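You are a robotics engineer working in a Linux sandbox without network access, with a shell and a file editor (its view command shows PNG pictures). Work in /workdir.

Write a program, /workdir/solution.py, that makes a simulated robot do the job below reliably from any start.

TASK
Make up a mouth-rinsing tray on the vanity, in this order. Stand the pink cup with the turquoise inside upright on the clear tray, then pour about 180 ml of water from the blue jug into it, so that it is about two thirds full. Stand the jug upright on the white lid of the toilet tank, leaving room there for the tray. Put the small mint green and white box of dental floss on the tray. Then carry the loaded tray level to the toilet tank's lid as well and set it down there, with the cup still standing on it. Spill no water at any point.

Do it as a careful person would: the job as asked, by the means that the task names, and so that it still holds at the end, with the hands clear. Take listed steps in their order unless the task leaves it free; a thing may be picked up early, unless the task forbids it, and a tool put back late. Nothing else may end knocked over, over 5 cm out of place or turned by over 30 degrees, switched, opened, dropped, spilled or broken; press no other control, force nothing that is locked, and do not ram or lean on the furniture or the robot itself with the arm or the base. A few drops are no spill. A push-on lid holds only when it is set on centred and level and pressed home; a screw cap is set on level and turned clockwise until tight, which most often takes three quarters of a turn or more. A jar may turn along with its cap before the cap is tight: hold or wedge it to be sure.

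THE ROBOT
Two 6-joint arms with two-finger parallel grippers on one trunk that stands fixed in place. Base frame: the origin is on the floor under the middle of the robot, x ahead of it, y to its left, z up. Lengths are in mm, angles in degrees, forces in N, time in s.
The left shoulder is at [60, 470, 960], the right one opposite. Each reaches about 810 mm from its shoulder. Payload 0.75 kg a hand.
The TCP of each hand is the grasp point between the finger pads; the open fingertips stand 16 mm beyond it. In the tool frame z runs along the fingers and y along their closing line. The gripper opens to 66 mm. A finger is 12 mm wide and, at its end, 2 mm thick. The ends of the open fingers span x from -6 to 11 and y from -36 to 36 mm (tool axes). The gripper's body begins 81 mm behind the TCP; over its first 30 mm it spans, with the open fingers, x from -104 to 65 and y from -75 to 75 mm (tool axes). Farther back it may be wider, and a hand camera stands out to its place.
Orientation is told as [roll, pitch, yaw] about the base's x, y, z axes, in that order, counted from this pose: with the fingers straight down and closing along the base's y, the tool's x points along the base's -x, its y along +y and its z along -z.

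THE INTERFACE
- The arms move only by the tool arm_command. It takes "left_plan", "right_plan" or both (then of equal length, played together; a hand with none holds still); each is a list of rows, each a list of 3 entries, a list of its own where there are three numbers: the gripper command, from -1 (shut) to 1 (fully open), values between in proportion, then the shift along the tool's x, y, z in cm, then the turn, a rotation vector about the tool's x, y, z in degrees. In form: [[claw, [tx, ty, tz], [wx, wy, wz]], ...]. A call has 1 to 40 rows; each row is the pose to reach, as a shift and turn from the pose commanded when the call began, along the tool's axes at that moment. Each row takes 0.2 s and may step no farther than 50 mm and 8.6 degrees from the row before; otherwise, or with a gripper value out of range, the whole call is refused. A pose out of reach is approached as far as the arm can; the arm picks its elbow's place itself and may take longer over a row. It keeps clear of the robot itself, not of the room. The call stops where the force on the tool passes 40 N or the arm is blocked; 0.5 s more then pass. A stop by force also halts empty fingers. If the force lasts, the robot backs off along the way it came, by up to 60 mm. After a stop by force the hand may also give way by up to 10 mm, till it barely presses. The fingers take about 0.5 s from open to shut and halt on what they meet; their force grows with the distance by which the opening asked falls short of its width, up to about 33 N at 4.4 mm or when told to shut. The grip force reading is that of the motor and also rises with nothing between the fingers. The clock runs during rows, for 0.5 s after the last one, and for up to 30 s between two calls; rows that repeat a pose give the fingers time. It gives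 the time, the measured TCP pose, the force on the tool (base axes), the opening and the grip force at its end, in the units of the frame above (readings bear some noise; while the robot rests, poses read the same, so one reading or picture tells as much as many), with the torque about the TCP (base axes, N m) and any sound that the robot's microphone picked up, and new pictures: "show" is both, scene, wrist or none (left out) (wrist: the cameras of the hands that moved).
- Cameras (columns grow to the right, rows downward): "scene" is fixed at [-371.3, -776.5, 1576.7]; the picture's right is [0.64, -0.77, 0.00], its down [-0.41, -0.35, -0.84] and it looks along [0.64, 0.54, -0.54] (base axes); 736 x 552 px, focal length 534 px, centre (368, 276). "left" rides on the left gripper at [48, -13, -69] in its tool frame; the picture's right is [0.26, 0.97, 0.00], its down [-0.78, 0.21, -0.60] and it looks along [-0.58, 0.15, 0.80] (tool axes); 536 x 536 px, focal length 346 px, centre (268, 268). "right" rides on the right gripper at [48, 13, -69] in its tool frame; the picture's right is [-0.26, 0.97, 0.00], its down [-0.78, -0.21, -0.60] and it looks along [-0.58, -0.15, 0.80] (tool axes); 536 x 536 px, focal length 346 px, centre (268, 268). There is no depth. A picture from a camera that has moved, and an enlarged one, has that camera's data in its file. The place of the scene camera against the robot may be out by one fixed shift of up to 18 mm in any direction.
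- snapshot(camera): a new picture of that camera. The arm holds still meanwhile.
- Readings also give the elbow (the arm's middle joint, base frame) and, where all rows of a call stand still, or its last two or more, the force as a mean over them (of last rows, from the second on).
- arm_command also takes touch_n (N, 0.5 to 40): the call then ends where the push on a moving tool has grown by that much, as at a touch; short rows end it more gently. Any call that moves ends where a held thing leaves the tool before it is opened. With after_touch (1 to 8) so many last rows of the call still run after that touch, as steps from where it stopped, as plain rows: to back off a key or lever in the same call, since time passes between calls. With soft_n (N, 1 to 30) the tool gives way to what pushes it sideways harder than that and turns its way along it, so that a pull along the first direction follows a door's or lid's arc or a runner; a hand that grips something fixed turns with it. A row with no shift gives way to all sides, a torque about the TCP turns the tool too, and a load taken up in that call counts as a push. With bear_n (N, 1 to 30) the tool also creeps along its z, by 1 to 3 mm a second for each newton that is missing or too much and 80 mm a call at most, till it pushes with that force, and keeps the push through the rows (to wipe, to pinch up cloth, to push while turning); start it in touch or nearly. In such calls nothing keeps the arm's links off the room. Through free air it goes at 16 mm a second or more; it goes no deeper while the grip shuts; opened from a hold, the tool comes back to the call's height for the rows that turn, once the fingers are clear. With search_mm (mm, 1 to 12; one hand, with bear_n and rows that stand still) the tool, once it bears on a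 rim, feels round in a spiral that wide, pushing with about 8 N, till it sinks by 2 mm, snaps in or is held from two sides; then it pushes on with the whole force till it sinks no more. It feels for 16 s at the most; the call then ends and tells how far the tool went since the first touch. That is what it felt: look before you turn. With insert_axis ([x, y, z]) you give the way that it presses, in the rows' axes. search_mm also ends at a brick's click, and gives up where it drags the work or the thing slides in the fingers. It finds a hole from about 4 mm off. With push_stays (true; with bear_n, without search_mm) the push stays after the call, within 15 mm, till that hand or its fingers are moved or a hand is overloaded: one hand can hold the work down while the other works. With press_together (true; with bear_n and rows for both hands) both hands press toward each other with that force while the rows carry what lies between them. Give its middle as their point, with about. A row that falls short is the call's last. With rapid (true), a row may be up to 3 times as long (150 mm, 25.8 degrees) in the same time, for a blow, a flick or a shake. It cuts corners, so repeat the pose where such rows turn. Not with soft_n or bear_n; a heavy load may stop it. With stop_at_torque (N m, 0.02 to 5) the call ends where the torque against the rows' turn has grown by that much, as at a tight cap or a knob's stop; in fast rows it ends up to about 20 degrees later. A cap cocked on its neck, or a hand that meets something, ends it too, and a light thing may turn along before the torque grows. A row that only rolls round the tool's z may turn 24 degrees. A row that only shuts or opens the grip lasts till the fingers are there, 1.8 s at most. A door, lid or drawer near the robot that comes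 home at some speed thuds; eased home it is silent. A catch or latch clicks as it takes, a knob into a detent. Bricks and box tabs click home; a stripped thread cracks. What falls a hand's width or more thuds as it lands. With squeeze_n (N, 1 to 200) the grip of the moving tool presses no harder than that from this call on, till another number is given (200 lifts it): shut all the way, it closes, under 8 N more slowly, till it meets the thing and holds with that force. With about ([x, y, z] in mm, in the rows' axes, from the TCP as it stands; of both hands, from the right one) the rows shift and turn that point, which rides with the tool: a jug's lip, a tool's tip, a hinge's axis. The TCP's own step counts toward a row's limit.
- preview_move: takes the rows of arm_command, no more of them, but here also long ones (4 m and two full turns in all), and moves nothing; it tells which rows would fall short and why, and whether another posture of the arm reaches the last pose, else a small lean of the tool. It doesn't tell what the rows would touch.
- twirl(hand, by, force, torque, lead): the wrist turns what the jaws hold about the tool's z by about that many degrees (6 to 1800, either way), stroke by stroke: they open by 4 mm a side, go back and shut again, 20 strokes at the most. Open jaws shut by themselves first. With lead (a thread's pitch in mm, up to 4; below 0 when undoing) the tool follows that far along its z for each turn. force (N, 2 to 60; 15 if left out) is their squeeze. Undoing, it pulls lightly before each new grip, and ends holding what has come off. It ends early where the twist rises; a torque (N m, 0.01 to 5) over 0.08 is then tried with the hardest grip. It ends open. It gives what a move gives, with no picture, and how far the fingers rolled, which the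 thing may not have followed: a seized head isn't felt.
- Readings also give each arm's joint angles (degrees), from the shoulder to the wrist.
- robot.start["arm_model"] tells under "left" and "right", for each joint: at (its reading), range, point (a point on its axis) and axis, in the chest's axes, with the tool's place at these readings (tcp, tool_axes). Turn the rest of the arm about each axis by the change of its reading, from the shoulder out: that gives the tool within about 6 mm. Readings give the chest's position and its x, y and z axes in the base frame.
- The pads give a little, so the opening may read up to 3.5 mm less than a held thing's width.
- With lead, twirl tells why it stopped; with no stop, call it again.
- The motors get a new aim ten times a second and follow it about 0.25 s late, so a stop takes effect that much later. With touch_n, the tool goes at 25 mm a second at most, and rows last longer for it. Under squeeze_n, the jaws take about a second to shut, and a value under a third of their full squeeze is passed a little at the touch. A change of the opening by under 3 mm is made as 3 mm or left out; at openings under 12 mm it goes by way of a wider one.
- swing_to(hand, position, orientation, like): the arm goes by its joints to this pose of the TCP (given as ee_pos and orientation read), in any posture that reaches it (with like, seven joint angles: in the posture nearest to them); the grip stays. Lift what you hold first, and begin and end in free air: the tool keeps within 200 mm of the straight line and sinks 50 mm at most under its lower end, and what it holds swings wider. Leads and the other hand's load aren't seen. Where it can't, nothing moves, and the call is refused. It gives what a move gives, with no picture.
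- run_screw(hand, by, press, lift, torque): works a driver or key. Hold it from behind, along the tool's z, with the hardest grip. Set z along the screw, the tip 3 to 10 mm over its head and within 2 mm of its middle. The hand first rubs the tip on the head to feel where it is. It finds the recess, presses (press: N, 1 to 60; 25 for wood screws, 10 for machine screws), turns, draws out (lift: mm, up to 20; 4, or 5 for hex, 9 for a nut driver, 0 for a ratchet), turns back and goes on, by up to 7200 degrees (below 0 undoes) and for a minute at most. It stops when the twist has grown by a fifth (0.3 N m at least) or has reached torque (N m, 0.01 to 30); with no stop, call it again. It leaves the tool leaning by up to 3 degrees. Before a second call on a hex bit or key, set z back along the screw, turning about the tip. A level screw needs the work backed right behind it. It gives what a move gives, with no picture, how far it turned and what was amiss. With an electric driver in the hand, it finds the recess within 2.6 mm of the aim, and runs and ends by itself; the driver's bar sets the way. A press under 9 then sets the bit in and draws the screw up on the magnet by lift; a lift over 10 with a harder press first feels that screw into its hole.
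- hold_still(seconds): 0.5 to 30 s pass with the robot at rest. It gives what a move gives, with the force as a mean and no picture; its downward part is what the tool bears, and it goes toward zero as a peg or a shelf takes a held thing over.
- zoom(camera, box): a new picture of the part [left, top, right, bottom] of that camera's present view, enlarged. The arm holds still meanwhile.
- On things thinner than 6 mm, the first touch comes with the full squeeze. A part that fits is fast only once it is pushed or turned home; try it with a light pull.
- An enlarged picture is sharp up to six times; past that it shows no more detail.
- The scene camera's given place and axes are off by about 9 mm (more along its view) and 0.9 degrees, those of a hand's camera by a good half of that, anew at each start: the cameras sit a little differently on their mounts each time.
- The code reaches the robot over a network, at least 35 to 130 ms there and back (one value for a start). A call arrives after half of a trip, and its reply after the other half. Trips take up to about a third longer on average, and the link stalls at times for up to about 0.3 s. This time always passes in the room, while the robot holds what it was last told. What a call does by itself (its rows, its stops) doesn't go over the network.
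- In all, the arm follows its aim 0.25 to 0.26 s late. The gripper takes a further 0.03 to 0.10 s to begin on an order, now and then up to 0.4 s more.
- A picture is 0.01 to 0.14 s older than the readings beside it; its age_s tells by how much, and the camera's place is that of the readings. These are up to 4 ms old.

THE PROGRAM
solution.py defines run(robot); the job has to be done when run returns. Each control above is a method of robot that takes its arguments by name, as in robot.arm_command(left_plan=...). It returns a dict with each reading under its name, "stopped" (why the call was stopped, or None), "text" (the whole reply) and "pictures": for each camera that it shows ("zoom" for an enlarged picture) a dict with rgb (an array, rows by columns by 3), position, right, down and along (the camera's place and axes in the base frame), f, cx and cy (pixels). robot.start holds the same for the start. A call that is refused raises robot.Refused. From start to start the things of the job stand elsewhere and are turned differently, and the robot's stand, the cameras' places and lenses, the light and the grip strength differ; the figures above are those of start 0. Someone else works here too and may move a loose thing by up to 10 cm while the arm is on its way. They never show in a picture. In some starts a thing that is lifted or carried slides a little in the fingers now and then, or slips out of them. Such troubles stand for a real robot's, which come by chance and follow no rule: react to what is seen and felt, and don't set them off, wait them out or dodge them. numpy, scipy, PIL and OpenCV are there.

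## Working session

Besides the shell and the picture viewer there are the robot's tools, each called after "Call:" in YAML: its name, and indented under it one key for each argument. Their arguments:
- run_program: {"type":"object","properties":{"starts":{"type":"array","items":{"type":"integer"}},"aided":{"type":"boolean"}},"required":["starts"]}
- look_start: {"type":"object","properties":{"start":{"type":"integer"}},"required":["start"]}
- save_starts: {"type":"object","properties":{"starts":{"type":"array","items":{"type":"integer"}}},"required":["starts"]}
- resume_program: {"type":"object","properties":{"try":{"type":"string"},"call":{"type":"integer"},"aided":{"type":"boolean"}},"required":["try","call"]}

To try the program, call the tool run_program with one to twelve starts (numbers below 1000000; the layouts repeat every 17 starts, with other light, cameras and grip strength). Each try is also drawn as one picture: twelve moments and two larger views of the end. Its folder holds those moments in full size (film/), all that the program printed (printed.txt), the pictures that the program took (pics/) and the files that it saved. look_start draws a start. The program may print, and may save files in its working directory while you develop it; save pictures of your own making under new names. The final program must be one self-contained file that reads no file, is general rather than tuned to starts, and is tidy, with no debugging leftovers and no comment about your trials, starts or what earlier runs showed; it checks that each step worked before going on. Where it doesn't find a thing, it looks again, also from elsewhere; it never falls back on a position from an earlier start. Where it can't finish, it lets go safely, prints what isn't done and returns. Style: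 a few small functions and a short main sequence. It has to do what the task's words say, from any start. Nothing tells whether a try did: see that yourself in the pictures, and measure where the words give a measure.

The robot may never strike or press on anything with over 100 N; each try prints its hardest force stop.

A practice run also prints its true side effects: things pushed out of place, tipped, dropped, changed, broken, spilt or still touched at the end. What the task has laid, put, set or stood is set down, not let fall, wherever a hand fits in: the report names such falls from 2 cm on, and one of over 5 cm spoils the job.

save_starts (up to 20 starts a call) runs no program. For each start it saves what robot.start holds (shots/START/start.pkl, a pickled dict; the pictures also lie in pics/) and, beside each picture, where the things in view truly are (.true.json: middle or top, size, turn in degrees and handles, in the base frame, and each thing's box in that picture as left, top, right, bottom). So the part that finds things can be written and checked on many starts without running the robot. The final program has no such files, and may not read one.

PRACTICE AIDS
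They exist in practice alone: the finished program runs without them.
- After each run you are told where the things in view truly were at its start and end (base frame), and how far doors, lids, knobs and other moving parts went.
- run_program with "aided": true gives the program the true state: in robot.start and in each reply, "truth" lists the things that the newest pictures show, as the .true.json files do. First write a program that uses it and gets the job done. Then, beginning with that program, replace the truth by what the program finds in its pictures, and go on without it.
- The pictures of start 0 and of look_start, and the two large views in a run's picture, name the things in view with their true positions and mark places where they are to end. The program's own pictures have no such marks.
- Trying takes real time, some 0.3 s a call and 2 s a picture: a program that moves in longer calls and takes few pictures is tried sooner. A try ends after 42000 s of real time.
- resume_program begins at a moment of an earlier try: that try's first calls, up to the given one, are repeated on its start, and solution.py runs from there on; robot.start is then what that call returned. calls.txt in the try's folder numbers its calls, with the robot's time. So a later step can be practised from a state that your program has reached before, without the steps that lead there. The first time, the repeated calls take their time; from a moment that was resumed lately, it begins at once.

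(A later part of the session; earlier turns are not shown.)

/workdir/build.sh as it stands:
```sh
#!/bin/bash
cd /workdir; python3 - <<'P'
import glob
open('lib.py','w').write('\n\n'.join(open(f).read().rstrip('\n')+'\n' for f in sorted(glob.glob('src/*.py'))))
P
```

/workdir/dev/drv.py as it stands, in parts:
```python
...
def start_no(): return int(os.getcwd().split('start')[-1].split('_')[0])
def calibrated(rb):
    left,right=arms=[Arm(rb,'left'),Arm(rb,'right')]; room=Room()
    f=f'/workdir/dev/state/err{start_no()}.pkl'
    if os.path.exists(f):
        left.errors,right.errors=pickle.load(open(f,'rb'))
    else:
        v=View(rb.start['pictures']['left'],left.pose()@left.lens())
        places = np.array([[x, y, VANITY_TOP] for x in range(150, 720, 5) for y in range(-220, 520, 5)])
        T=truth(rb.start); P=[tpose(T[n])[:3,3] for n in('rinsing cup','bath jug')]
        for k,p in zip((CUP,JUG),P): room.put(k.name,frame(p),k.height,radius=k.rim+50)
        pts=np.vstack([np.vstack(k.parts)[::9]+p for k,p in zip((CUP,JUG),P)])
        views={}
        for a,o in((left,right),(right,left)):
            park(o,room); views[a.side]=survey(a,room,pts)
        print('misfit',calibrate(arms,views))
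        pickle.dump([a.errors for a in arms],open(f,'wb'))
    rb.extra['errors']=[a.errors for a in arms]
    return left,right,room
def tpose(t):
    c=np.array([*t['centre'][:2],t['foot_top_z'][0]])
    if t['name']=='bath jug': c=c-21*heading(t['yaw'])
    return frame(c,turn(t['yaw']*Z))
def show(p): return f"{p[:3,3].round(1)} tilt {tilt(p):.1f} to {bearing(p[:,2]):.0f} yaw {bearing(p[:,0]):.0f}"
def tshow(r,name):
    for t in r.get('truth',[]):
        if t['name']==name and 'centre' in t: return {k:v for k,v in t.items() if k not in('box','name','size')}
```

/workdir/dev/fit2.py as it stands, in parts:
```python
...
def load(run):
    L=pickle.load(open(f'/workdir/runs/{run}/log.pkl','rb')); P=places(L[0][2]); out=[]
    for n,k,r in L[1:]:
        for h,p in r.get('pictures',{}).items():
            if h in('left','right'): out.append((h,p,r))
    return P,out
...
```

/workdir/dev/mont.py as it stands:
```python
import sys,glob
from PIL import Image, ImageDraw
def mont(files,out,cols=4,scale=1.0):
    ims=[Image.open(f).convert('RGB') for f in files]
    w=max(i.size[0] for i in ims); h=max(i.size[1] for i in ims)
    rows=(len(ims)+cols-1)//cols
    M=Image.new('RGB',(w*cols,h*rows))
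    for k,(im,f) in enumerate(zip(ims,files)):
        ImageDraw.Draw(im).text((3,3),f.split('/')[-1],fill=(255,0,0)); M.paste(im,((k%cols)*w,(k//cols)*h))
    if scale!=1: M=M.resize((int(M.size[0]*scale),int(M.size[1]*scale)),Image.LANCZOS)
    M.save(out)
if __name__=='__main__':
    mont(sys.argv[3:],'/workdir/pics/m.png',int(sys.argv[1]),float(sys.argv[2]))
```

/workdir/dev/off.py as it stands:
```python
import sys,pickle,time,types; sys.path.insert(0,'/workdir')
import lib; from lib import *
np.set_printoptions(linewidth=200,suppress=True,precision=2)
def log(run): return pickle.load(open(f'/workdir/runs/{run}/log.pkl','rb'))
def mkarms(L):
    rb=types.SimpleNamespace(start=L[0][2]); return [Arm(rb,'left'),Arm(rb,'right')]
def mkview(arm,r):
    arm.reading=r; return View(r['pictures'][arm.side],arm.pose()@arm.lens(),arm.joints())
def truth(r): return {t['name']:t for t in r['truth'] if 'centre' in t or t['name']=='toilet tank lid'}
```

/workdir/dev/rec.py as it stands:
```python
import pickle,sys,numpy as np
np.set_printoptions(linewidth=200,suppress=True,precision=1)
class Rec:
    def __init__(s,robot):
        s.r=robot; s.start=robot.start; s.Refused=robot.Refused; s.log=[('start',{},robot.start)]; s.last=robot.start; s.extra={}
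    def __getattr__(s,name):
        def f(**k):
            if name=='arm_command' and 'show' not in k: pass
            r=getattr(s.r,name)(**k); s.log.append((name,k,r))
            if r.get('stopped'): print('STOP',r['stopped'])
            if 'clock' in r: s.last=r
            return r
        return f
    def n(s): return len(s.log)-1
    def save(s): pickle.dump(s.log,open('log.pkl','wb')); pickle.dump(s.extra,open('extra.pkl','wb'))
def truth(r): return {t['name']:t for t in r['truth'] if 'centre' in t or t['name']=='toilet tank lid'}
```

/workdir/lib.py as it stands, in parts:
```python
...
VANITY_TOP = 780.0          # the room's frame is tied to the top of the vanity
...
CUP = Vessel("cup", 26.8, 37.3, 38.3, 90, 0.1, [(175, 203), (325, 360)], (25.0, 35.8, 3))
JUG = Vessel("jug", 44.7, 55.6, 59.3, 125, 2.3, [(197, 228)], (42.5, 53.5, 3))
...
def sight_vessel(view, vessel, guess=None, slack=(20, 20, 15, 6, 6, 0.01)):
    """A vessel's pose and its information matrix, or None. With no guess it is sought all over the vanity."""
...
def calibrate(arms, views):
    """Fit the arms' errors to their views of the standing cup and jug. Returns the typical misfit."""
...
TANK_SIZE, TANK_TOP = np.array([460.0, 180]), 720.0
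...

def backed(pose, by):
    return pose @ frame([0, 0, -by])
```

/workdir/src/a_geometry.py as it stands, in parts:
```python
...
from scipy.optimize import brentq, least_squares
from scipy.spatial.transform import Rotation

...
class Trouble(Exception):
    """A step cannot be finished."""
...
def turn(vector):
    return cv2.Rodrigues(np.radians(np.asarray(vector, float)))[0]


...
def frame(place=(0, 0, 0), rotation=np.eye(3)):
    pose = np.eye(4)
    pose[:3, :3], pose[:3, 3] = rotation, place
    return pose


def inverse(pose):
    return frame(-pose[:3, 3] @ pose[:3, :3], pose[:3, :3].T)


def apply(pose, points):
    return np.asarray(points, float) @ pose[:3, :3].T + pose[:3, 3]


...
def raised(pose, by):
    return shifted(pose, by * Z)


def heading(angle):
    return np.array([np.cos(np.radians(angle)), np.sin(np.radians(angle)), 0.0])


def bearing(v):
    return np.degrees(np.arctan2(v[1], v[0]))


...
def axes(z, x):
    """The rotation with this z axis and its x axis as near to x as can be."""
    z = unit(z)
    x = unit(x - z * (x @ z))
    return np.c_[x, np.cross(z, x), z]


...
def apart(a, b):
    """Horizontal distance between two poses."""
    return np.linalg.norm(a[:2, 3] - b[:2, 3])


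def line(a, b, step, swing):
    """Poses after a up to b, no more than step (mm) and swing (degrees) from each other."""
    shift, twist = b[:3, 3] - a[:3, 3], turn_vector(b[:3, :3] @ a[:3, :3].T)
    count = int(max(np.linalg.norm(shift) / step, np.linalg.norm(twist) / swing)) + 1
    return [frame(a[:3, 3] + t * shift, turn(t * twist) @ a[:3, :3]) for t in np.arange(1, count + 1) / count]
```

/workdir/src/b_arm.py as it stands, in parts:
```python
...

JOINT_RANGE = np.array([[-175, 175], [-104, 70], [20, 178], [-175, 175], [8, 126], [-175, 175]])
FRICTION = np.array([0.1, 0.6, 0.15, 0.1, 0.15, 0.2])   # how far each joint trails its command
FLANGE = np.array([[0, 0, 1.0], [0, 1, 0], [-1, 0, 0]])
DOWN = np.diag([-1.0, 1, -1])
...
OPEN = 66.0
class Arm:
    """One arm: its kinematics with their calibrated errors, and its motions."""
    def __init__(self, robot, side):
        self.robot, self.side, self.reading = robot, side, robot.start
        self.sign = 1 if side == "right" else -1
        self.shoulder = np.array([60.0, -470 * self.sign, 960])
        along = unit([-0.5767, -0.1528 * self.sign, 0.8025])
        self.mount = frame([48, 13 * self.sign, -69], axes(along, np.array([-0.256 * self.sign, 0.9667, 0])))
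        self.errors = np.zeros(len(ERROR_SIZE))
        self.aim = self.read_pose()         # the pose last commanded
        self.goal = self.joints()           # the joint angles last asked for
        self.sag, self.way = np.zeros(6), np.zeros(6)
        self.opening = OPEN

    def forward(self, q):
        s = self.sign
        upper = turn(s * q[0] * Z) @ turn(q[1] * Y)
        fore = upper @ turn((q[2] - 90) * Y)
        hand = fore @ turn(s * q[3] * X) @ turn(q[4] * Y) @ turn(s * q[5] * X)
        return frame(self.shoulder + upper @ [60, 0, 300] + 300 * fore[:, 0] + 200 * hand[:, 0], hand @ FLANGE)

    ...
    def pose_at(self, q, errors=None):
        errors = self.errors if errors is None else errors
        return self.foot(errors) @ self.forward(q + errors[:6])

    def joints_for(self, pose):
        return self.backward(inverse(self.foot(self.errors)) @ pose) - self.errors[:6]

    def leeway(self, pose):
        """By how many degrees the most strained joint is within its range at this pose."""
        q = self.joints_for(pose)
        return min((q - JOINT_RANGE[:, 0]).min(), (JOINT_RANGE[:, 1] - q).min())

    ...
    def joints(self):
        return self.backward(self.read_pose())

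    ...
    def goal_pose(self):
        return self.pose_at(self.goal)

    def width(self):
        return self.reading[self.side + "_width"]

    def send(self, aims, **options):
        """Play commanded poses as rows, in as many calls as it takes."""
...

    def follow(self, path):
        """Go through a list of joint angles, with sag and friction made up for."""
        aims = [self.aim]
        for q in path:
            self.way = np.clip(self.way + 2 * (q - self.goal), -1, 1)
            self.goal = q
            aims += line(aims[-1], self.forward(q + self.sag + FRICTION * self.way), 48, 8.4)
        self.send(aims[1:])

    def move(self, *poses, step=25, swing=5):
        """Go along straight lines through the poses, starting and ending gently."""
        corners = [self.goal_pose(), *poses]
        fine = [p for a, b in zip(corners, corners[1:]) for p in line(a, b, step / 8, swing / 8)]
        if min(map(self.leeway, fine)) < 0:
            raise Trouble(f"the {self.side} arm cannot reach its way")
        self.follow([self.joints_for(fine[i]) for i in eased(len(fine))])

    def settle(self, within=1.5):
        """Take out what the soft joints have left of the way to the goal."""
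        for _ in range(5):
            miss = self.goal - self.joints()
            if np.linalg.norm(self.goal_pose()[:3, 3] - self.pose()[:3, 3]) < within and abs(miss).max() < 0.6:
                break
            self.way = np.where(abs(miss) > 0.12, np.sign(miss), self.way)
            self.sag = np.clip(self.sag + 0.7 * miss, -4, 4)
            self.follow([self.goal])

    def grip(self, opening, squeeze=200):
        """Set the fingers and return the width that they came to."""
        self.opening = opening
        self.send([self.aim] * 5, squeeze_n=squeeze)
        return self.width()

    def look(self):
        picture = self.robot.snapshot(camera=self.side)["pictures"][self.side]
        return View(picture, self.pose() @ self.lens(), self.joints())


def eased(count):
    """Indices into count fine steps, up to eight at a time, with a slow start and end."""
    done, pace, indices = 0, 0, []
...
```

```bash
cd /workdir; python3 - <<'P'
import re
s=open('src/b_arm.py').read()
s=s.replace('''JOINT_RANGE = np.array([[-175, 175], [-104, 70], [20, 178], [-175, 175], [8, 126], [-175, 175]])
FRICTION = np.array([0.1, 0.6, 0.15, 0.1, 0.15, 0.2])   # how far each joint trails its command
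''','''# The elbow is kept well bent: a straight arm reads its own friction as a great force, and stops.
JOINT_RANGE = np.array([[-170, 170], [-95, 68], [42, 170], [-170, 170], [12, 123], [-170, 170]])
FRICTION = np.array([0.1, 0.15, 0.25, 0.05, 0.1, 0.0])  # how far each joint trails its command
''')
s=s.replace('''        self.sag, self.way = np.zeros(6), np.zeros(6)
''','''        self.way = np.zeros(6)              # which way each joint last went
        self.sag, self.drag = np.zeros(6), 0.0      # what has been learnt of the joints' give, and the rising shoulder's
''')
a=s.index('    def follow(self, path):'); b=s.index('    def grip(self')
s=s[:a]+'''    def follow(self, path):
        """Go through a list of joint angles, with sag and friction made up for."""
        aims = [self.aim]
        for q in path:
            self.way = np.clip(self.way + 6 * (q - self.goal), -1, 1)
            self.goal = q
            lead = self.sag + FRICTION * self.way
            lead[1] -= (1 - self.way[1]) / 2 * (1.2 + 1.1 * np.sin(np.radians(q[1])) + self.drag)
            aims += line(aims[-1], self.forward(q + lead), 48, 8.4)
        self.send(aims[1:])

    def move(self, *poses, step=25, swing=5):
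        """Go along straight lines through the poses, starting and ending gently."""
        corners = [self.goal_pose(), *poses]
        fine = [p for a, b in zip(corners, corners[1:]) for p in line(a, b, step / 8, swing / 8)]
        self.follow([self.joints_for(fine[i]) for i in eased(len(fine))])

    def miss(self):
        return self.pose()[:3, 3] - self.goal_pose()[:3, 3]

    def learn(self):
        """Take note of how far the joints, moving freely, have stayed off their goal."""
        miss = self.goal - self.joints()
        if self.way[1] < 0:
            self.drag, miss[1] = np.clip(self.drag - miss[1], -1.5, 3), 0
        self.sag = np.clip(self.sag + 0.9 * miss, -3, 3)

    def settle(self, within=2.0):
        """Take out what the soft joints have left of the way to the goal."""
        for _ in range(5):
            miss = self.goal - self.joints()
            if np.linalg.norm(self.miss()) < within and abs(miss).max() < 0.6:
                break
            self.learn()
            self.way[:3] = np.where(abs(miss) > 0.12, np.sign(miss), self.way)[:3]
            self.follow([self.goal])

    def relax(self):
        """Stop pushing: the goal becomes the pose that the arm has got to."""
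        self.goal, self.way = self.joints(), np.zeros(6)
        self.follow([self.goal])

'''+s[b:]
open('src/b_arm.py','w').write(s)

s=open('src/a_geometry.py').read()
s=s.replace('''from scipy.spatial.transform''','''from scipy.spatial.distance import cdist
from scipy.spatial.transform''')
s=s.replace('''def heading(angle):''','''def backed(pose, by):
    return pose @ frame([0, 0, -by])


def spun(angle):
    return frame(rotation=turn(angle * Z))


def heading(angle):''')
open('src/a_geometry.py','w').write(s)
P
cat > src/e_plan.py <<'P'
# ---------------------------------------------------------------- keeping clear

FURNITURE = {   # upright prisms: middle, height, half length and width, rounding
    "stand": [((-200, 0), 835, (378, 640), 0)],
    "vanity": [((500, 340), VANITY_TOP, (320, 490), 0)],
    "tank": [((700, -470), TANK_TOP, (130, 270), 0)],
    "wall": [((975, 0), 3000, (200, 2000), 0)],
    "curtain": [((600, -900), 3000, (600, 130), 0)],
    "bottles": [((805, 320), 995, (190, 490), 0)],
}
SHAPES = {
    "cup": [((0, 0), 30, (0, 0), 31), ((0, 0), 90, (0, 0), 38.3)],
    "jug": [((0, 0), 125, (0, 0), 59), ((75, 0), 125, (22, 9), 0)],
    "floss": [((0, 0), 48, (21, 9), 0)],
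    "tray": [((0, s * 50), 28, (100, 3), 0) for s in (-1, 1)] + [((s * 97, 0), 28, (3, 52), 0) for s in (-1, 1)],
}


def finger_points(opening, depths=range(0, 76, 15)):
    return np.array([[2.5 + a * (5.5 + 0.33 * d), b * (opening / 2 + out), 17 - d] for d in depths
                     for a in (-1, 0, 1) for b in (-1, 1) for out in (0.08 * d, 2 + 0.33 * d)])


FINGERS_SHUT = finger_points(0)
HAND_BODY = np.array([*itertools.product((-35, 0, 35), range(-75, 76, 25), (-81, -110)),
                      *itertools.product((-104, -70), (-28, 0, 28), (-81, -140)),
                      *itertools.product((40, 65), (-22, 0, 22), (-62, -85)),
                      *itertools.product((-40, 40), (-40, 40), (-160, -230))], float)


def hand_points(pose, opening=OPEN):
    return apply(pose, np.vstack([FINGERS_SHUT + np.sign(FINGERS_SHUT) * Y * opening / 2, HAND_BODY]))


def arm_points(arm, pose):
    q = arm.joints_for(pose)
    elbow = arm.shoulder + turn(arm.sign * q[0] * Z) @ turn(q[1] * Y) @ [60, 0, 300]
    forearm = np.linspace(apply(pose, [0, 0, -200]), elbow, 6)
    return np.vstack([hand_points(pose), *(forearm + 40 * way for way in (X, Y, Z, -X, -Y, -Z))])


class Room:
    """The two arms, and the poses of the things that they must keep clear of."""

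    def __init__(self, robot):
        self.left, self.right = Arm(robot, "left"), Arm(robot, "right")
        self.at = {name: frame() for name in FURNITURE}

    def other(self, arm):
        return self.right if arm is self.left else self.left

    def clearance(self, points, ignore=()):
        gaps = []
        for name in self.at.keys() - set(ignore):
            local = apply(inverse(self.at[name]), points)
            for middle, height, half, radius in (FURNITURE | SHAPES)[name]:
                beyond = abs(local[:, :2] - middle) - half
                sideways = np.hypot(*np.maximum(beyond, 0).T) + np.minimum(beyond.max(1), 0) - radius
                gaps.append(np.maximum(sideways, local[:, 2] - height).min())
        return min(gaps)

    def space(self, arm, pose):
        """How far the empty hand at this pose is from everything, the other arm included."""
        other = self.other(arm)
        between = cdist(arm_points(arm, pose), arm_points(other, other.goal_pose())).min()
        return min(self.clearance(hand_points(pose, arm.opening)), between - 30)


def joint_path(arm, start, end):
    """Joint angles on a straight line from start to end, in rows of a moderate pace."""
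    probe = [arm.forward(start + t * (end - start)) for t in np.linspace(0, 1, 12)]
    count = 12 * max(len(line(a, b, 4, 0.8)) for a, b in zip(probe, probe[1:]))
    return [start + (end - start) * (i + 1) / count for i in eased(count)]


def travel(arm, room, pose):
    """Take the empty hand to a pose through free air, by a higher way where the direct one is not clear."""
    here = arm.goal_pose()
    need = min(25, *(room.space(arm, p) - 2 for p in (here, pose)))
    home = np.array([arm.sign * bearing(pose[:3, 3] + here[:3, 3] - 2 * arm.shoulder), -12, 85, 0, 95, 0])
    exits, entries = ([[]] + [[arm.joints_for(p)] for p in (raised(end, 50), backed(end, 60), raised(end, 110))
                              if arm.leeway(p) > -2] for end in (here, pose))
    for middle, first, last in itertools.product(([], [home]), exits, entries):
        stops = [arm.goal, *first, *middle, *last, arm.joints_for(pose)]
        path = [q for a, b in zip(stops, stops[1:]) for q in joint_path(arm, a, b)]
        if all(room.space(arm, arm.pose_at(q)) >= need for q in path):
            arm.sag, arm.drag = np.zeros(6), 0.0
            return arm.follow(path)
    raise Trouble(f"no clear way for the {arm.side} arm")


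def park(arm, room):
    pose = frame([300, -430 * arm.sign, 1080], DOWN)
    if apart(pose, arm.goal_pose()) > 5:
        travel(arm, room, pose)


# ---------------------------------------------------------------- looking

def in_sight(arm, pose, points):
    """The share of the points that the hand's camera has in its picture and not behind a finger."""
    eye, local = arm.lens()[:3, 3], apply(inverse(pose), points)
    seen = apply(inverse(arm.lens()), local)
    share = (np.copysign(OPEN / 2, local[:, 1] - eye[1]) - eye[1]) / (local[:, 1] - eye[1] + 1e-9)
    passes = eye + share[:, None] * (local - eye)
    hidden = (passes[:, 2] < 22) & (passes[:, 0] < 14 + 0.6 * (17 - passes[:, 2]))
    return np.mean((abs(seen[:, :2]).max(1) < 0.73 * seen[:, 2]) & ~hidden)


def outlooks(arm, room, target, bearings, elevations, distances):
    """Free poses within reach that have the target in the open part of the hand camera's picture."""
    lens = arm.lens()
    gaze = axes(lens[:3, :3] @ [0, -0.3, 1], X)
    for b, e, distance in itertools.product(bearings, elevations, distances):
        away = np.cos(np.radians(e)) * heading(b) + np.sin(np.radians(e)) * Z
        for roll in range(0, 360, 20):
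            rotation = axes(-away, heading(b + 90)) @ turn(roll * Z) @ gaze.T
            pose = frame(target + distance * away - rotation @ lens[:3, 3], rotation)
            if arm.leeway(pose) > 5 and abs(arm.joints_for(pose)[3]) < 110 and room.space(arm, pose) > 35:
                yield pose


def look_at(arm, room, points, bearings, elevations, distances):
    """A picture from the outlook that shows most of the points and is least far to go."""
    def merit(pose):
        return in_sight(arm, pose, points) - np.linalg.norm(arm.joints_for(pose) - arm.goal) / 1500

    poses = list(outlooks(arm, room, points.mean(0), bearings, elevations, distances))
    if not poses:
        raise Trouble(f"no outlook for the {arm.side} arm")
    travel(arm, room, max(poses, key=merit))
    return arm.look()


def survey(arm, room, points, count=6):
    """Pictures of the points from postures that differ as much as can be."""
    poses = [p for p in outlooks(arm, room, points.mean(0), range(0, 360, 30), (45, 60, 75, 88), (250, 330))
             if abs(arm.joints_for(p)[3]) < 80 and abs(arm.joints_for(p)[5]) < 120]
    poses = sorted(poses, key=lambda p: -in_sight(arm, p, points))[:max(40, len(poses) // 3)]
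    postures = np.array([arm.joints_for(p) for p in poses]) * [1, 1.5, 1, 1, 1.5, 0.4]
    chosen = [int(np.argmin(abs(postures[:, 3])))]
    while len(chosen) < count:
        chosen.append(int(np.linalg.norm(postures[:, None] - postures[chosen], axis=2).min(1).argmax()))
    views = []
    while chosen:
        nearest = min(chosen, key=lambda i: abs(arm.joints_for(poses[i]) - arm.goal).max())
        chosen.remove(nearest)
        travel(arm, room, poses[nearest])
        views.append(arm.look())
    return views
P
cat > src/f_grip.py <<'P'
# ---------------------------------------------------------------- gripping

def wall_grips(place, flare, pitches, aside=0.0):
    """Ways to pinch, at place, a wall that faces +x and leans out by flare. The hand is pitched along the wall."""
    out, up = turn(flare * Y) @ X, turn(flare * Y) @ Z
    for pitch, flip in itertools.product(pitches, (1, -1)):
        down = -turn(pitch * out) @ up
        yield frame(place + aside * down[1] * Y, axes(down, flip * np.cross(out, down)))


def rim_grips(vessel, depth, pitches, aside=0.0):
    place = np.array([vessel.top - 1 - (depth - 4) * np.tan(np.radians(vessel.flare)), 0, vessel.height - depth])
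    return [spun(around) @ grip for around in range(0, 360, 10) for grip in wall_grips(place, vessel.flare, pitches, aside)]


def comfort(arm, room, poses, opening, ignore):
    """The least that a hand at these poses has to spare, in degrees of a joint or in mm from other things."""
    spare = min(map(arm.leeway, poses))
    return spare if spare < 0 else min(spare, room.clearance(np.vstack([hand_points(p, opening) for p in poses]), ignore))


def lower(arm, pose):
    """Lower what the hand holds until it stands, which is expected at this pose of the hand."""
    arm.move(raised(pose, 30), step=12)
    arm.learn()
    arm.move(raised(pose, 14), step=6)
    arm.learn()
    for depth in range(-6, 40, 4):
        arm.move(raised(pose, -depth), step=6)
        print('   lower', depth, arm.miss())
        if arm.miss()[2] > 7:
            return arm.relax()
    raise Trouble("nothing to stand the load on")
P
./build.sh
python3 - <<'P'
s=open('/workdir/dev/drv.py').read()
a=s.index('def calibrated'); b=s.index('def tpose')
s=s[:a]+'''def calibrated(rb):
    room=Room(rb); left,right=arms=[room.left,room.right]
    T=alltruth(start_no()%17)
    for n in('cup','jug','tray','floss'): room.at[n]=T[n]
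    f=f'/workdir/dev/state/err{start_no()}.pkl'
    if os.path.exists(f):
        left.errors,right.errors=pickle.load(open(f,'rb'))
    else:
        pts=np.vstack([apply(T[k.name],np.vstack(k.parts)[::9]) for k in(CUP,JUG)])
        views={}
        for a,o in((left,right),(right,left)):
            park(o,room); views[a.side]=survey(a,room,pts)
        print('misfit',calibrate(arms,views))
        pickle.dump([a.errors for a in arms],open(f,'wb'))
    rb.extra['errors']=[a.errors for a in arms]
    return left,right,room
def alltruth(i):
    L=pickle.load(open('/workdir/dev/layouts.pkl','rb'))[i]; T={}
    for n,(x,y,yaw) in L.items():
        T[n]=frame([x,y,720 if n=='tank' else 780],turn(yaw*Z))
    T['jug']=T['jug']@frame([-21,0,0])
    return T
'''+s[b:]
open('/workdir/dev/drv.py','w').write(s)
P
cat > solution.py <<'P'
import sys
sys.path[:0]=['/workdir','/workdir/dev']
from drv import *
def run(robot):
    rb=Rec(robot)
    try: body(rb)
    finally: rb.save()
def body(rb):
    left,right,room=calibrated(rb)
    park(right,room)
    cup=room.at['cup']; tray=room.at['tray']
    for depth,pitches in ((6,(0,15,-15)),(8,(30,-30))):
        cup=room.at['cup']
        spot=frame(apply(tray,[0,0,3]))
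        best=max(((g,spot@spun(a)) for g in rim_grips(CUP,depth,pitches) if g[2,0]>=-0.01 and left.leeway(cup@g)>5 for a in range(0,360,20)),
            key=lambda c:comfort(left,room,[cup@c[0],backed(cup@c[0],50),c[1]@c[0],raised(c[1]@c[0],50)],26,['cup']))
        g,spot=best; print('comfort',comfort(left,room,[cup@g,backed(cup@g,50),spot@g,raised(spot@g,50)],26,['cup']),left.joints_for(cup@g),left.joints_for(spot@g))
        travel(left,room,backed(cup@g,55)); left.learn(); print('miss',left.miss())
        s=sight_vessel(left.look(),CUP,cup,(20,20,1,.1,.1,.01)); print(rb.n(),'seen',s and show(s[0]),'true',show(cup))
        if s: cup=frame(s[0][:3,3],cup[:3,:3])
        left.grip(26); left.move(backed(cup@g,25),step=12); print('miss',left.miss()); left.learn(); left.move(cup@g,step=8); print('miss',left.miss()); n=rb.n(); left.settle(); print('settled',rb.n()-n,left.miss())
        left.look(); print('width',left.grip(0,20),left.miss(),tshow(rb.last,'rinsing cup'))
        left.move(raised(cup@g,50),step=12); print('miss',left.miss(),left.width()); v=left.look(); s=sight_vessel(v,CUP,left.pose()@inverse(g),(5,5,5,5,5,.01)); print(rb.n(),'held',s and show(s[0]),show(left.pose()@inverse(g)),tshow(rb.log[-1][2],'rinsing cup'))
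        left.move(raised(spot@g,50)); print('miss',left.miss())
        lower(left,spot@g); print(tshow(rb.last,'rinsing cup'))
        left.grip(26); left.move(backed(left.goal_pose(),55),step=12); left.grip(66)
        s=sight_vessel(left.look(),CUP,spot,(20,20,1,.1,.1,.01)); print(rb.n(),'placed',s and show(s[0]),show(spot),tshow(rb.log[-1][2],'rinsing cup'))
        room.at['cup']=frame(s[0][:3,3]) if s else spot
P
```

```text
(no output)
```

Call:
run_program:
  starts: [2,15]
  aided: true

```text
start 2: the program ran to its end; ended at 83 s after 45 calls; force stops 0; side effects: none; picture: runs/007_start2/film.png
truly, at the start (base frame, mm): rinsing cup middle [271.0, 169.0, 825.0], turned 48.0 degrees; clear tray top [290.0, -47.0, 783.0], turned -168.0 degrees; bath jug middle [519.0, -13.0, 843.0], turned 77.0 degrees; toilet tank lid top [676.0, -493.0, 720.0], turned -90.0 degrees; dental floss box middle [263.0, 295.0, 798.0], turned 135.0 degrees; clear tray middle [290.0, -47.0, 794.0], turned -168.0 degrees; floss box lid middle [263.0, 295.0, 822.0], turned to -0.0 degrees (shut 0.0, open 140.0); nail remover bottle cap middle [656.0, -19.0, 906.0], turned -90.0 degrees; serum bottle cap middle [687.0, -21.0, 947.0], turned -90.0 degrees
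truly, at the end (base frame, mm): rinsing cup middle [286.0, -50.0, 829.0], turned -59.0 degrees; clear tray top [290.0, -47.0, 783.0], turned -168.0 degrees; bath jug middle [519.0, -13.0, 843.0], turned 77.0 degrees; toilet tank lid top [676.0, -493.0, 720.0], turned -90.0 degrees; dental floss box middle [263.0, 295.0, 798.0], turned 135.0 degrees; clear tray middle [290.0, -47.0, 794.0], turned -168.0 degrees; floss box lid middle [263.0, 295.0, 822.0], turned to -0.0 degrees (shut 0.0, open 140.0); nail remover bottle middle [656.0, -19.0, 847.0], turned -90.0 degrees; nail remover bottle cap middle [656.0, -19.0, 906.0], turned -90.0 degrees; face wash tube middle [663.0, 42.0, 869.0], turned -98.0 degrees; tea tree oil bottle middle [670.0, -64.0, 856.0], turned -90.0 degrees; argan oil bottle middle [666.0, -108.0, 872.0], turned -90.0 degrees; tea tree oil bottle cap middle [670.0, -64.0, 924.0], turned -90.0 degrees; argan oil bottle cap middle [666.0, -108.0, 941.0], turned -90.0 degrees; serum bottle middle [687.0, -21.0, 870.0], turned -90.0 degrees; serum bottle cap middle [687.0, -21.0, 947.0], turned -90.0 degrees
truly, parts that move: floss box lid turns from 0 (shut) to 140 (open) degrees: -0 at the start, -0 to -0 on the way, -0 at the end; basin stopper slides from 0 (shut) to 10 (open) mm: 0 at the start, 0 to 0 on the way, 0 at the end
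comfort 34.28658558244557 [ 66.4  15.8 110.  -13.   66.3 -17.6] [  65.1   32.9   80.5   -6.7   52.  -129.9]
miss [ 0.6 -1.   3. ]
3 seen [271.  170.8 780.9] tilt 0.1 to 170 yaw 48 true [271. 169. 780.] tilt 0.0 to 0 yaw 48
miss [-0.6 -1.1  3.7]
miss [-0.7 -0.4  1.5]
settled 0 [-0.7 -0.4  1.5]
width 4.0 [ 0.2  1.2 -0.3] {'centre': [270.0, 175.0, 826.0], 'yaw': 57.0, 'tilt': 1, 'foot_top_z': [780.0, 872.0]}
miss [-0.4  2.6 -4.7] 4.0
10 held None [270.3 174.  826. ] tilt 0.4 to -45 yaw 48 {'centre': [269.0, 177.0, 871.0], 'yaw': 58.0, 'tilt': 1, 'foot_top_z': [825.0, 917.0]}
miss [ 0.4  2.  -2.2]
   lower -6 [ 0.3 -0.2 -0.1]
   lower -2 [ 0.3 -0.1  0.2]
   lower 2 [ 0.6 -1.   3.3]
   lower 6 [ 1.1 -2.6  7.4]
{'centre': [296.0, -53.0, 830.0], 'yaw': -51.0, 'tilt': 1, 'foot_top_z': [784.0, 875.0]}
22 placed [295.8 -51.  785.1] tilt 0.1 to 58 yaw -60 [290. -47. 783.] tilt 0.0 to 0 yaw -60 {'centre': [296.0, -53.0, 829.0], 'yaw': -51.0, 'tilt': 0, 'foot_top_z': [784.0, 874.0]}
comfort 34.31903570834942 [57.5 33.7 83.3 35.1 52.8 86.7] [57.8 32.8 85.4 35.6 51.7 86.2]
miss [0.7 0.4 5.8]
25 seen [295.8 -50.8 785.2] tilt 0.1 to 179 yaw 0 true [295.8 -51.  785.1] tilt 0.0 to 0 yaw 0
miss [-1.   0.4 -2.2]
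miss [ 0.4 -0.7  2.1]
settled 1 [-0.7 -1.1 -0.3]
width 5.0 [-0.2 -1.6 -0.9] {'centre': [292.0, -54.0, 830.0], 'yaw': -54.0, 'tilt': 1, 'foot_top_z': [784.0, 876.0]}
miss [-0.9 -0.3 -5.1] 5.0
33 held None [295.  -50.5 829.9] tilt 0.3 to -88 yaw 0 {'centre': [292.0, -53.0, 876.0], 'yaw': -54.0, 'tilt': 1, 'foot_top_z': [830.0, 921.0]}
miss [ 0.1 -0.4 -3.4]
   lower -6 [-0.1  1.  -1.5]
   lower -2 [ 0.1  0.4 -0.2]
   lower 2 [ 0.8 -1.1  3.1]
   lower 6 [ 1.4 -1.8  7.1]
{'centre': [288.0, -51.0, 830.0], 'yaw': -53.0, 'tilt': 1, 'foot_top_z': [784.0, 876.0]}
45 placed [286.6 -48.  784.1] tilt 0.0 to 35 yaw 0 [290. -47. 783.] tilt 0.0 to 0 yaw 0 {'centre': [286.0, -50.0, 829.0], 'yaw': -59.0, 'tilt': 0, 'foot_top_z': [784.0, 874.0]}

start 15: the program ran to its end; ended at 75 s after 46 calls; force stops 0; side effects: none; picture: runs/007_start15/film.png
truly, at the start (base frame, mm): rinsing cup middle [359.0, 142.0, 825.0], turned -86.0 degrees; clear tray top [380.0, 30.0, 783.0], turned 0.0 degrees; bath jug middle [567.0, 46.0, 843.0], turned -94.0 degrees; toilet tank lid top [726.0, -443.0, 720.0], turned -90.0 degrees; dental floss box middle [293.0, 311.0, 798.0], turned 27.0 degrees; clear tray middle [380.0, 30.0, 794.0], turned 0.0 degrees; floss box lid middle [293.0, 311.0, 822.0], turned to -0.0 degrees (shut 0.0, open 140.0)
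truly, at the end (base frame, mm): rinsing cup middle [380.0, 20.0, 829.0], turned -19.0 degrees; clear tray top [380.0, 30.0, 783.0], turned 0.0 degrees; bath jug middle [567.0, 46.0, 843.0], turned -94.0 degrees; toilet tank lid top [726.0, -443.0, 720.0], turned -90.0 degrees; dental floss box middle [293.0, 311.0, 798.0], turned 27.0 degrees; clear tray middle [380.0, 30.0, 794.0], turned 0.0 degrees; floss box lid middle [293.0, 311.0, 822.0], turned to -0.0 degrees (shut 0.0, open 140.0); nail remover bottle middle [706.0, 31.0, 847.0], turned -90.0 degrees; nail remover bottle cap middle [706.0, 31.0, 906.0], turned -90.0 degrees; face wash tube middle [713.0, 92.0, 869.0], turned -98.0 degrees; tea tree oil bottle middle [720.0, -14.0, 856.0], turned -90.0 degrees; argan oil bottle middle [716.0, -58.0, 872.0], turned -90.0 degrees; tea tree oil bottle cap middle [720.0, -14.0, 924.0], turned -90.0 degrees; serum bottle middle [737.0, 28.0, 870.0], turned -90.0 degrees; argan oil bottle cap middle [716.0, -58.0, 941.0], turned -90.0 degrees; serum bottle cap middle [737.0, 28.0, 947.0], turned -90.0 degrees
truly, parts that move: floss box lid turns from 0 (shut) to 140 (open) degrees: -0 at the start, -0 to -0 on the way, -0 at the end; basin stopper slides from 0 (shut) to 10 (open) mm: 0 at the start, 0 to 0 on the way, 0 at the end; basin cold tap turns from 0 (shut) to 80 (open) degrees: 0 at the start, 0 to 0 on the way, 0 at the end; soap dispenser pump slides from 0 (shut) to 14 (open) mm: -0 at the start, -0 to -0 on the way, -0 at the end
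comfort 38.790982685386936 [39.3 28.6 89.   9.  75.2 16.7] [ 54.1  28.9  87.9   8.2  50.8 115.6]
miss [-0.2 -1.1  4.7]
3 seen [364.6 141.8 780.8] tilt 0.0 to 148 yaw -86 true [359. 142. 780.] tilt 0.0 to 0 yaw -86
miss [0.5 0.2 1. ]
miss [-0.4 -1.   0.6]
settled 0 [-0.4 -1.   0.6]
width 3.2 [-2.  -1.5 -1.7] {'centre': [355.0, 143.0, 825.0], 'yaw': -93.0, 'tilt': 0, 'foot_top_z': [780.0, 871.0]}
miss [-2.2 -0.3 -4.9] 3.2
10 held None [361.  142.1 825.8] tilt 0.8 to -26 yaw -87 {'centre': [354.0, 144.0, 873.0], 'yaw': -93.0, 'tilt': 0, 'foot_top_z': [827.0, 918.0]}
miss [ 0.5  0.9 -3.4]
   lower -6 [-0.9  0.1  0.3]
   lower -2 [-0.3 -0.3  0.4]
   lower 2 [-0.2 -0.4  2.3]
   lower 6 [ 0.2 -1.2  6.4]
   lower 10 [ 1.2 -2.7 10. ]
{'centre': [373.0, 26.0, 829.0], 'yaw': -5.0, 'tilt': 0, 'foot_top_z': [784.0, 874.0]}
23 placed [378.3  25.5 784.4] tilt 0.0 to -180 yaw 0 [380.  30. 783.] tilt 0.0 to 0 yaw 0 {'centre': [373.0, 26.0, 829.0], 'yaw': -5.0, 'tilt': 0, 'foot_top_z': [784.0, 874.0]}
comfort 38.50423005638415 [47.3 29.5 91.2 32.7 50.7 82.9] [46.7 29.3 91.9 33.  50.6 82. ]
miss [-0.2 -1.3  4.7]
25 seen [378.7  26.2 784.7] tilt 0.0 to 153 yaw 0 true [378.3  25.5 784.4] tilt 0.0 to 0 yaw 0
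miss [0.8 1.7 0.6]
miss [-1.8  0.8 -1.3]
settled 1 [-0.3 -1.  -0.5]
width 4.0 [ 0.1 -1.3 -0.4] {'centre': [371.0, 23.0, 832.0], 'yaw': -10.0, 'tilt': 5, 'foot_top_z': [783.0, 882.0]}
miss [-0.8 -1.2 -5.1] 4.0
33 held [382.6  21.5 832.4] tilt 6.6 to 166 yaw -0 [377.7  24.5 829.6] tilt 0.1 to 86 yaw -1 {'centre': [370.0, 23.0, 878.0], 'yaw': -11.0, 'tilt': 5, 'foot_top_z': [828.0, 927.0]}
miss [ 0.4 -1.6 -2.9]
   lower -6 [ 1.   0.3 -1. ]
   lower -2 [ 1.   0.2 -0.9]
   lower 2 [ 1.5 -0.3  2.2]
   lower 6 [ 1.9 -1.4  6.4]
   lower 10 [ 2.2 -2.1 10.3]
{'centre': [377.0, 22.0, 832.0], 'yaw': -9.0, 'tilt': 7, 'foot_top_z': [781.0, 884.0]}
46 placed [385.2  20.  784.1] tilt 0.0 to 23 yaw -0 [380.  30. 783.] tilt 0.0 to 0 yaw 0 {'centre': [380.0, 20.0, 829.0], 'yaw': -19.0, 'tilt': 0, 'foot_top_z': [784.0, 874.0]}
```

```bash
cd /workdir; python3 dev/mont.py 4 0.8 $(ls runs/007_start2/pics/*.png | grep -v 000_ | head -8) $(ls runs/007_start15/pics/*.png | grep -v 000_ | tail -4)
```

```text
(no output)
```

View /workdir/pics/m.png

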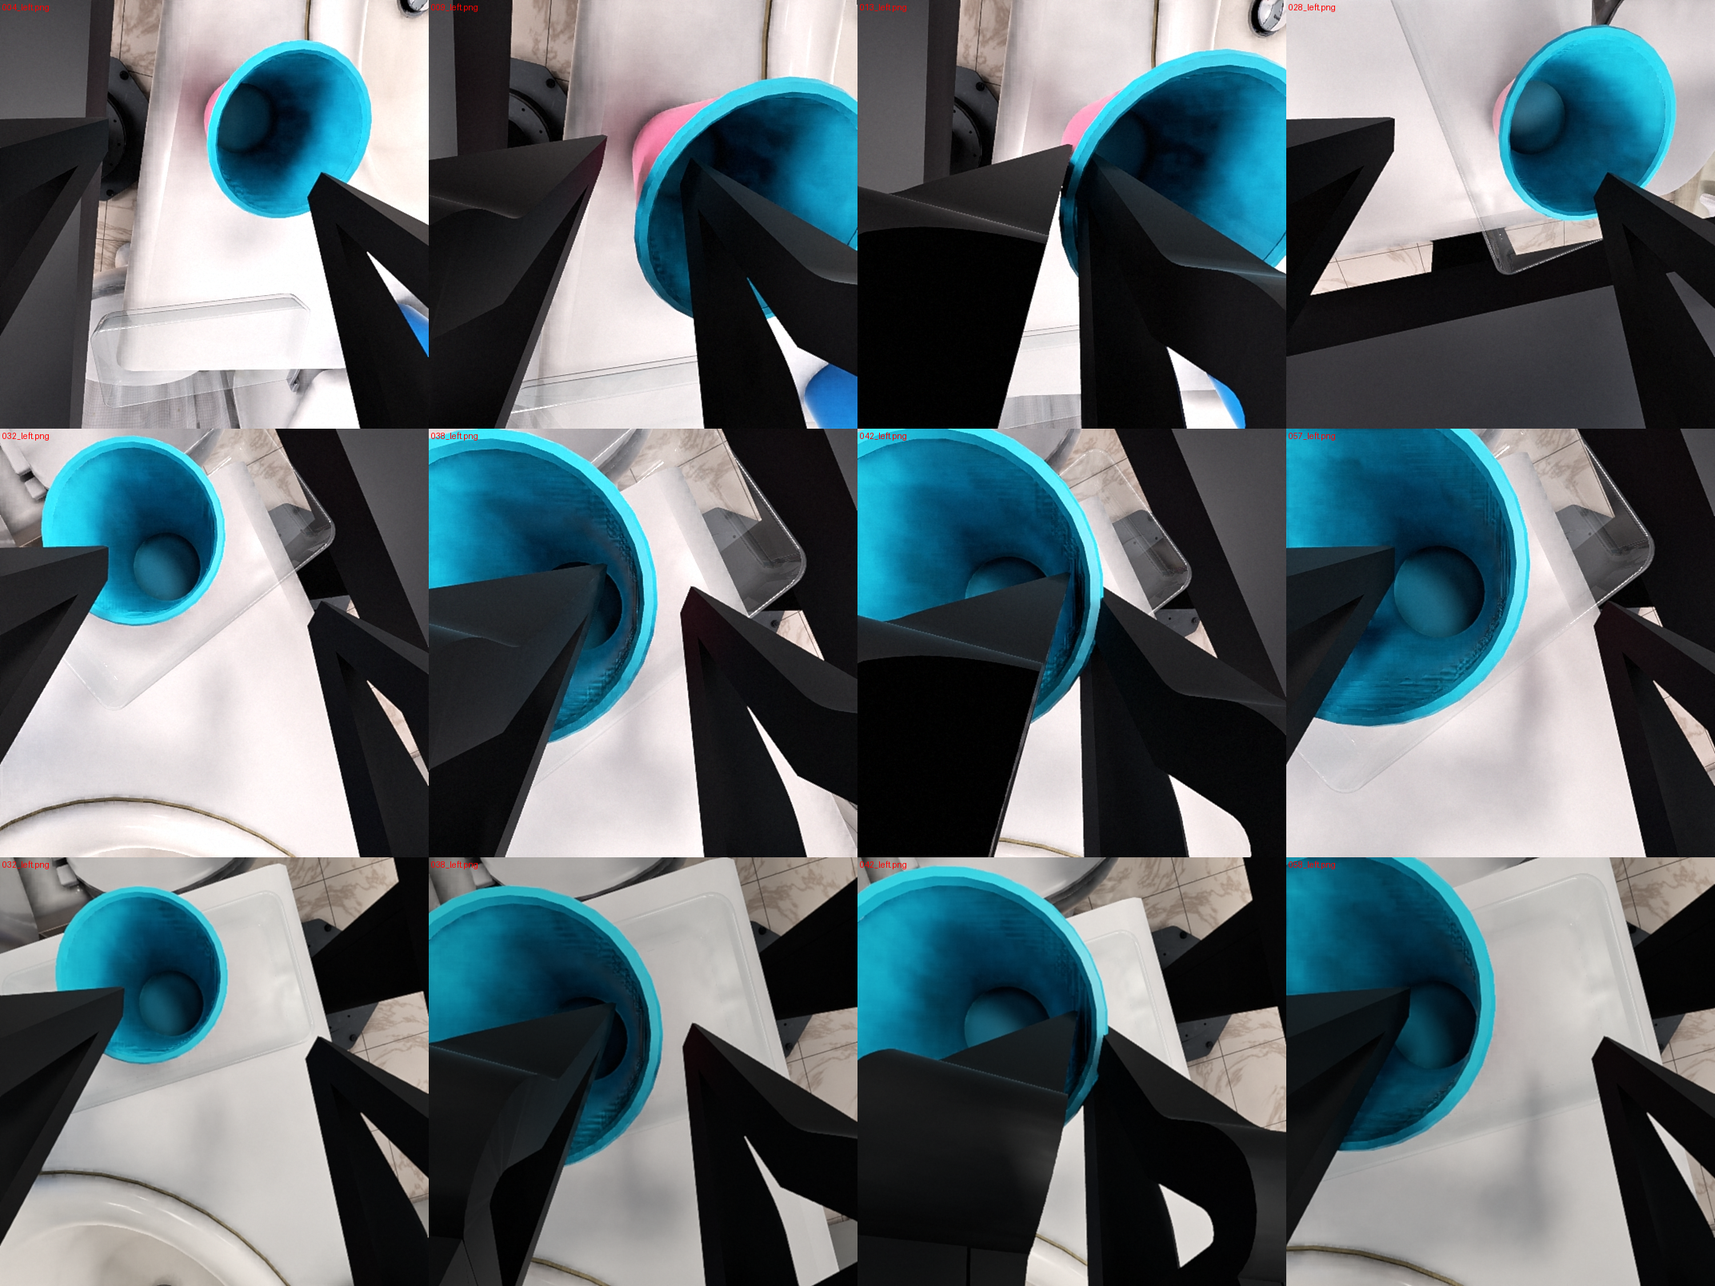

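```bash
cd /workdir; python3 - <<'P'
import sys; sys.path.insert(0,'dev')
from off import *
L=log('007_start2')
for i,(n,k,r) in enumerate(L):
    if i>=16: print(i,n,len(k.get('left_plan',[])),k.get('left_plan',[0])[-1], r.get('left_ee_pos'),r.get('left_width'),r['text'].split('clock')[0][:200])
P
```

```text
16 arm_command 3 [-1.0, [-0.09812415174697549, -0.049636595294211536, 0.3832571216173847], [0.0030545381701831513, 0.0025568388113405153, -0.0040501288587671295]] [304.3, -12.6, 868.9] 4.0 
17 arm_command 3 [-1.0, [-0.09810447113857776, -0.04960211593889472, 0.38324540874596097], [0.0030647688906638403, 0.00257844540077214, -0.0039757675031693186]] [304.8, -14.2, 868.9] 4.0 
18 arm_command 1 [-1.0, [0.6794540077859438, 0.6482681461619378, -1.5001270954012624], [-1.5364592439308546, 1.4840407665315543, 0.14906886089268168]] [304.9, -14.6, 868.9] 4.0 
19 arm_command 5 [-0.21212121212121215, [0.0, 0.0, 0.0], [2.660121248427372e-15, 5.641158868855163e-16, 6.189697882585662e-16]] [304.3, -15.1, 868.8] 25.9 
20 arm_command 9 [-0.21212121212121215, [-0.050175104699292206, 0.10796311837332909, -6.067247823100558], [-0.4146366777423311, 0.24768509695607396, 0.06906995681568041]] [291.7, -3.1, 914.1] 25.9 
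21 arm_command 5 [1.0, [0.0, 0.0, 0.0], [6.0414652200486696e-15, 1.734892492318171e-17, 4.830465343984615e-16]] [292.0, -3.0, 914.4] 65.9 
22 snapshot 0 0 None None taken
23 arm_command 40 [1.0, [0.3757456684629119, 0.6935583368134417, -4.341141776189579], [-28.501180258180963, 17.6822500597432, 141.20126936897205]] [282.7, -0.6, 958.8] 65.9 
24 arm_command 17 [1.0, [-1.499751093277357, 2.16344862424437, 5.284226717213301], [-0.86698026761264, 4.720175390635101, -36.737091475144446]] [282.9, -2.5, 922.1] 65.9 
25 snapshot 0 0 None None taken
26 arm_command 5 [-0.21212121212121215, [0.0, 0.0, 0.0], [5.796081423092651e-15, 2.301107305314969e-16, -1.216721774783053e-15]] [282.3, -2.6, 918.4] 25.9 
27 arm_command 6 [-0.21212121212121215, [0.03003888969434456, -0.05820021662035515, 3.3931936389874293], [-0.18167419385712658, 0.06891146151111352, 0.28601552319367146]] [274.0, -16.0, 888.6] 25.9 
28 arm_command 7 [-0.21212121212121215, [0.0711785467983475, -0.22006124372578598, 2.2796410585773854], [0.7334108066714717, 0.1473838169417097, -0.12212512340256024]] [269.5, -28.5, 871.4] 25.9 
29 arm_command 1 [-0.21212121212121215, [-0.11589984769946113, 0.09392550491256771, 0.14133799220852553], [-0.49883525873021084, -0.2904489571497541, -0.025555570187464596]] [268.4, -28.9, 869.0] 25.9 
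30 snapshot 0 0 None None taken
31 arm_command 5 [-1.0, [0.0, 0.0, 0.0], [-1.2782005541614159e-15, 4.672509047438144e-15, 5.194047249479464e-15]] [268.9, -29.4, 868.4] 5.0 
32 arm_command 9 [-1.0, [3.474989898315846, -0.8079365320180102, -5.885577764794857], [1.4764768814475489, 0.521208165366743, 1.03102915308564]] [268.2, -27.7, 914.1] 5.0 
33 snapshot 0 0 None None taken
34 arm_command 2 [-1.0, [-0.1624348757243638, 0.9070775961238041, 0.36295566708262184], [-0.23846792653530408, -0.05951709809335072, -0.29180202512662284]] [263.4, -24.0, 913.6] 5.0 
35 arm_command 5 [-1.0, [-2.0004349936367474, 0.66104508818226, 3.2332828810338468], [-1.6764366818383787, -0.6231829778141954, -0.9456248655025714]] [262.5, -24.9, 896.5] 5.0 
36 arm_command 7 [-1.0, [-0.8798528341631083, 0.17540442965438388, 1.2614479416083213], [-0.010517469753174727, -0.04416050856435984, -0.13737841505563309]] [262.6, -23.6, 881.9] 5.0 
37 arm_command 4 [-1.0, [-0.4557612294658213, 0.029757984544340844, 0.7433551928940119], [-0.09481795914199846, -0.035632417245837246, -0.14275501328656467]] [263.2, -22.9, 871.6] 5.0 
38 arm_command 3 [-1.0, [-0.20079681197237279, 0.041031044965387765, 0.34371030431256033], [0.0028943082418638657, 0.002762517430440786, -0.003047910630401749]] [263.4, -23.6, 868.9] 5.0 
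39 arm_command 3 [-1.0, [-0.19877611611436805, 0.04066156598481143, 0.34035675067860893], [0.0029148529967681015, 0.0027736570459632177, -0.0029960083073031457]] [264.1, -25.1, 868.2] 5.0 
40 arm_command 3 [-1.0, [-0.19596452122230518, 0.03960529743646361, 0.3354041786954213], [0.0029355127930197986, 0.0027856386875325487, -0.0029441359879700192]] [264.7, -25.8, 868.2] 5.0 
41 arm_command 1 [-1.0, [0.7513829245992923, -0.5399061139915489, -1.1879946013476228], [1.428929084230962, 0.5286891716622644, 0.1673574666611034]] [264.9, -26.2, 868.3] 5.0 
42 arm_command 5 [-0.21212121212121215, [0.0, 0.0, 0.0], [4.770832022195273e-15, -2.0368102716624573e-15, -3.801614062331033e-15]] [264.8, -26.2, 868.3] 25.9 
43 arm_command 9 [-0.21212121212121215, [0.19226830436146686, 0.08625734716128478, -1.241195575478065], [0.487751897056268, 0.13342277140137856, 0.28755071032333684]] [265.5, -20.7, 866.0] 25.9 
44 arm_command 5 [1.0, [0.0, 0.0, 0.0], [-8.828234918736202e-15, 8.154843085204659e-15, 2.5881727151609775e-16]] [265.5, -20.8, 866.2] 65.9 
45 snapshot 0 0 None None taken
```

```bash
cd /workdir; python3 - <<'P'
import sys; sys.path.insert(0,'dev')
from off import *
L=log('007_start2')
for i in (20,43):
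    for r in L[i][1]['left_plan']: print(i,np.array(r[1]),np.array(r[2]))
    print(L[i-1][2]['left_joint angles'],L[i][2]['left_joint angles'])
L=log('007_start15')
for r in L[44][1]['left_plan']: print(np.array(r[1]),np.array(r[2]))
P
```

```text
20 [ 0.19  0.13 -0.99] [-0.46  0.44 -0.05]
20 [ 0.08  0.1  -1.53] [-0.38  0.33  0.  ]
20 [ 0.03  0.12 -2.4 ] [-0.39  0.29  0.04]
20 [-0.01  0.11 -3.42] [-0.39  0.26  0.04]
20 [-0.03  0.1  -4.29] [-0.39  0.24  0.05]
20 [-0.05  0.09 -5.02] [-0.38  0.23  0.06]
20 [-0.06  0.09 -5.46] [-0.39  0.23  0.07]
20 [-0.05  0.1  -5.91] [-0.4   0.24  0.07]
20 [-0.05  0.11 -6.07] [-0.41  0.25  0.07]
[65.1, 32.8, 0.0, 80.7, -6.6, 50.6, -130.4] [66.1, 27.0, 0.0, 81.4, -6.9, 56.5, -130.0]
43 [ 0.14 -0.03 -0.28] [0.62 0.26 0.32]
43 [ 0.14 -0.02 -0.39] [0.55 0.2  0.29]
43 [ 0.15  0.   -0.55] [0.54 0.19 0.29]
43 [ 0.16  0.03 -0.75] [0.52 0.17 0.29]
43 [ 0.17  0.05 -0.91] [0.51 0.16 0.29]
43 [ 0.18  0.06 -1.05] [0.5  0.15 0.29]
43 [ 0.18  0.07 -1.13] [0.5  0.14 0.29]
43 [ 0.19  0.08 -1.21] [0.49 0.14 0.29]
43 [ 0.19  0.09 -1.24] [0.49 0.13 0.29]
[57.8, 32.9, 0.0, 85.2, 36.1, 51.2, 86.1] [57.4, 32.5, 0.0, 86.3, 36.0, 51.0, 85.9]
[ 0.01 -0.    0.  ] [ 0.62 -0.17  0.25]
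[-0.  0. -0.] [ 0.52 -0.14  0.21]
[-0.03  0.01 -0.01] [ 0.51 -0.14  0.2 ]
[-0.05  0.02 -0.03] [ 0.49 -0.14  0.2 ]
[-0.07  0.02 -0.04] [ 0.48 -0.13  0.19]
[-0.09  0.03 -0.04] [ 0.46 -0.13  0.18]
[-0.1   0.03 -0.05] [ 0.46 -0.13  0.18]
[-0.11  0.03 -0.05] [ 0.45 -0.13  0.18]
[-0.12  0.04 -0.05] [ 0.45 -0.13  0.18]
```

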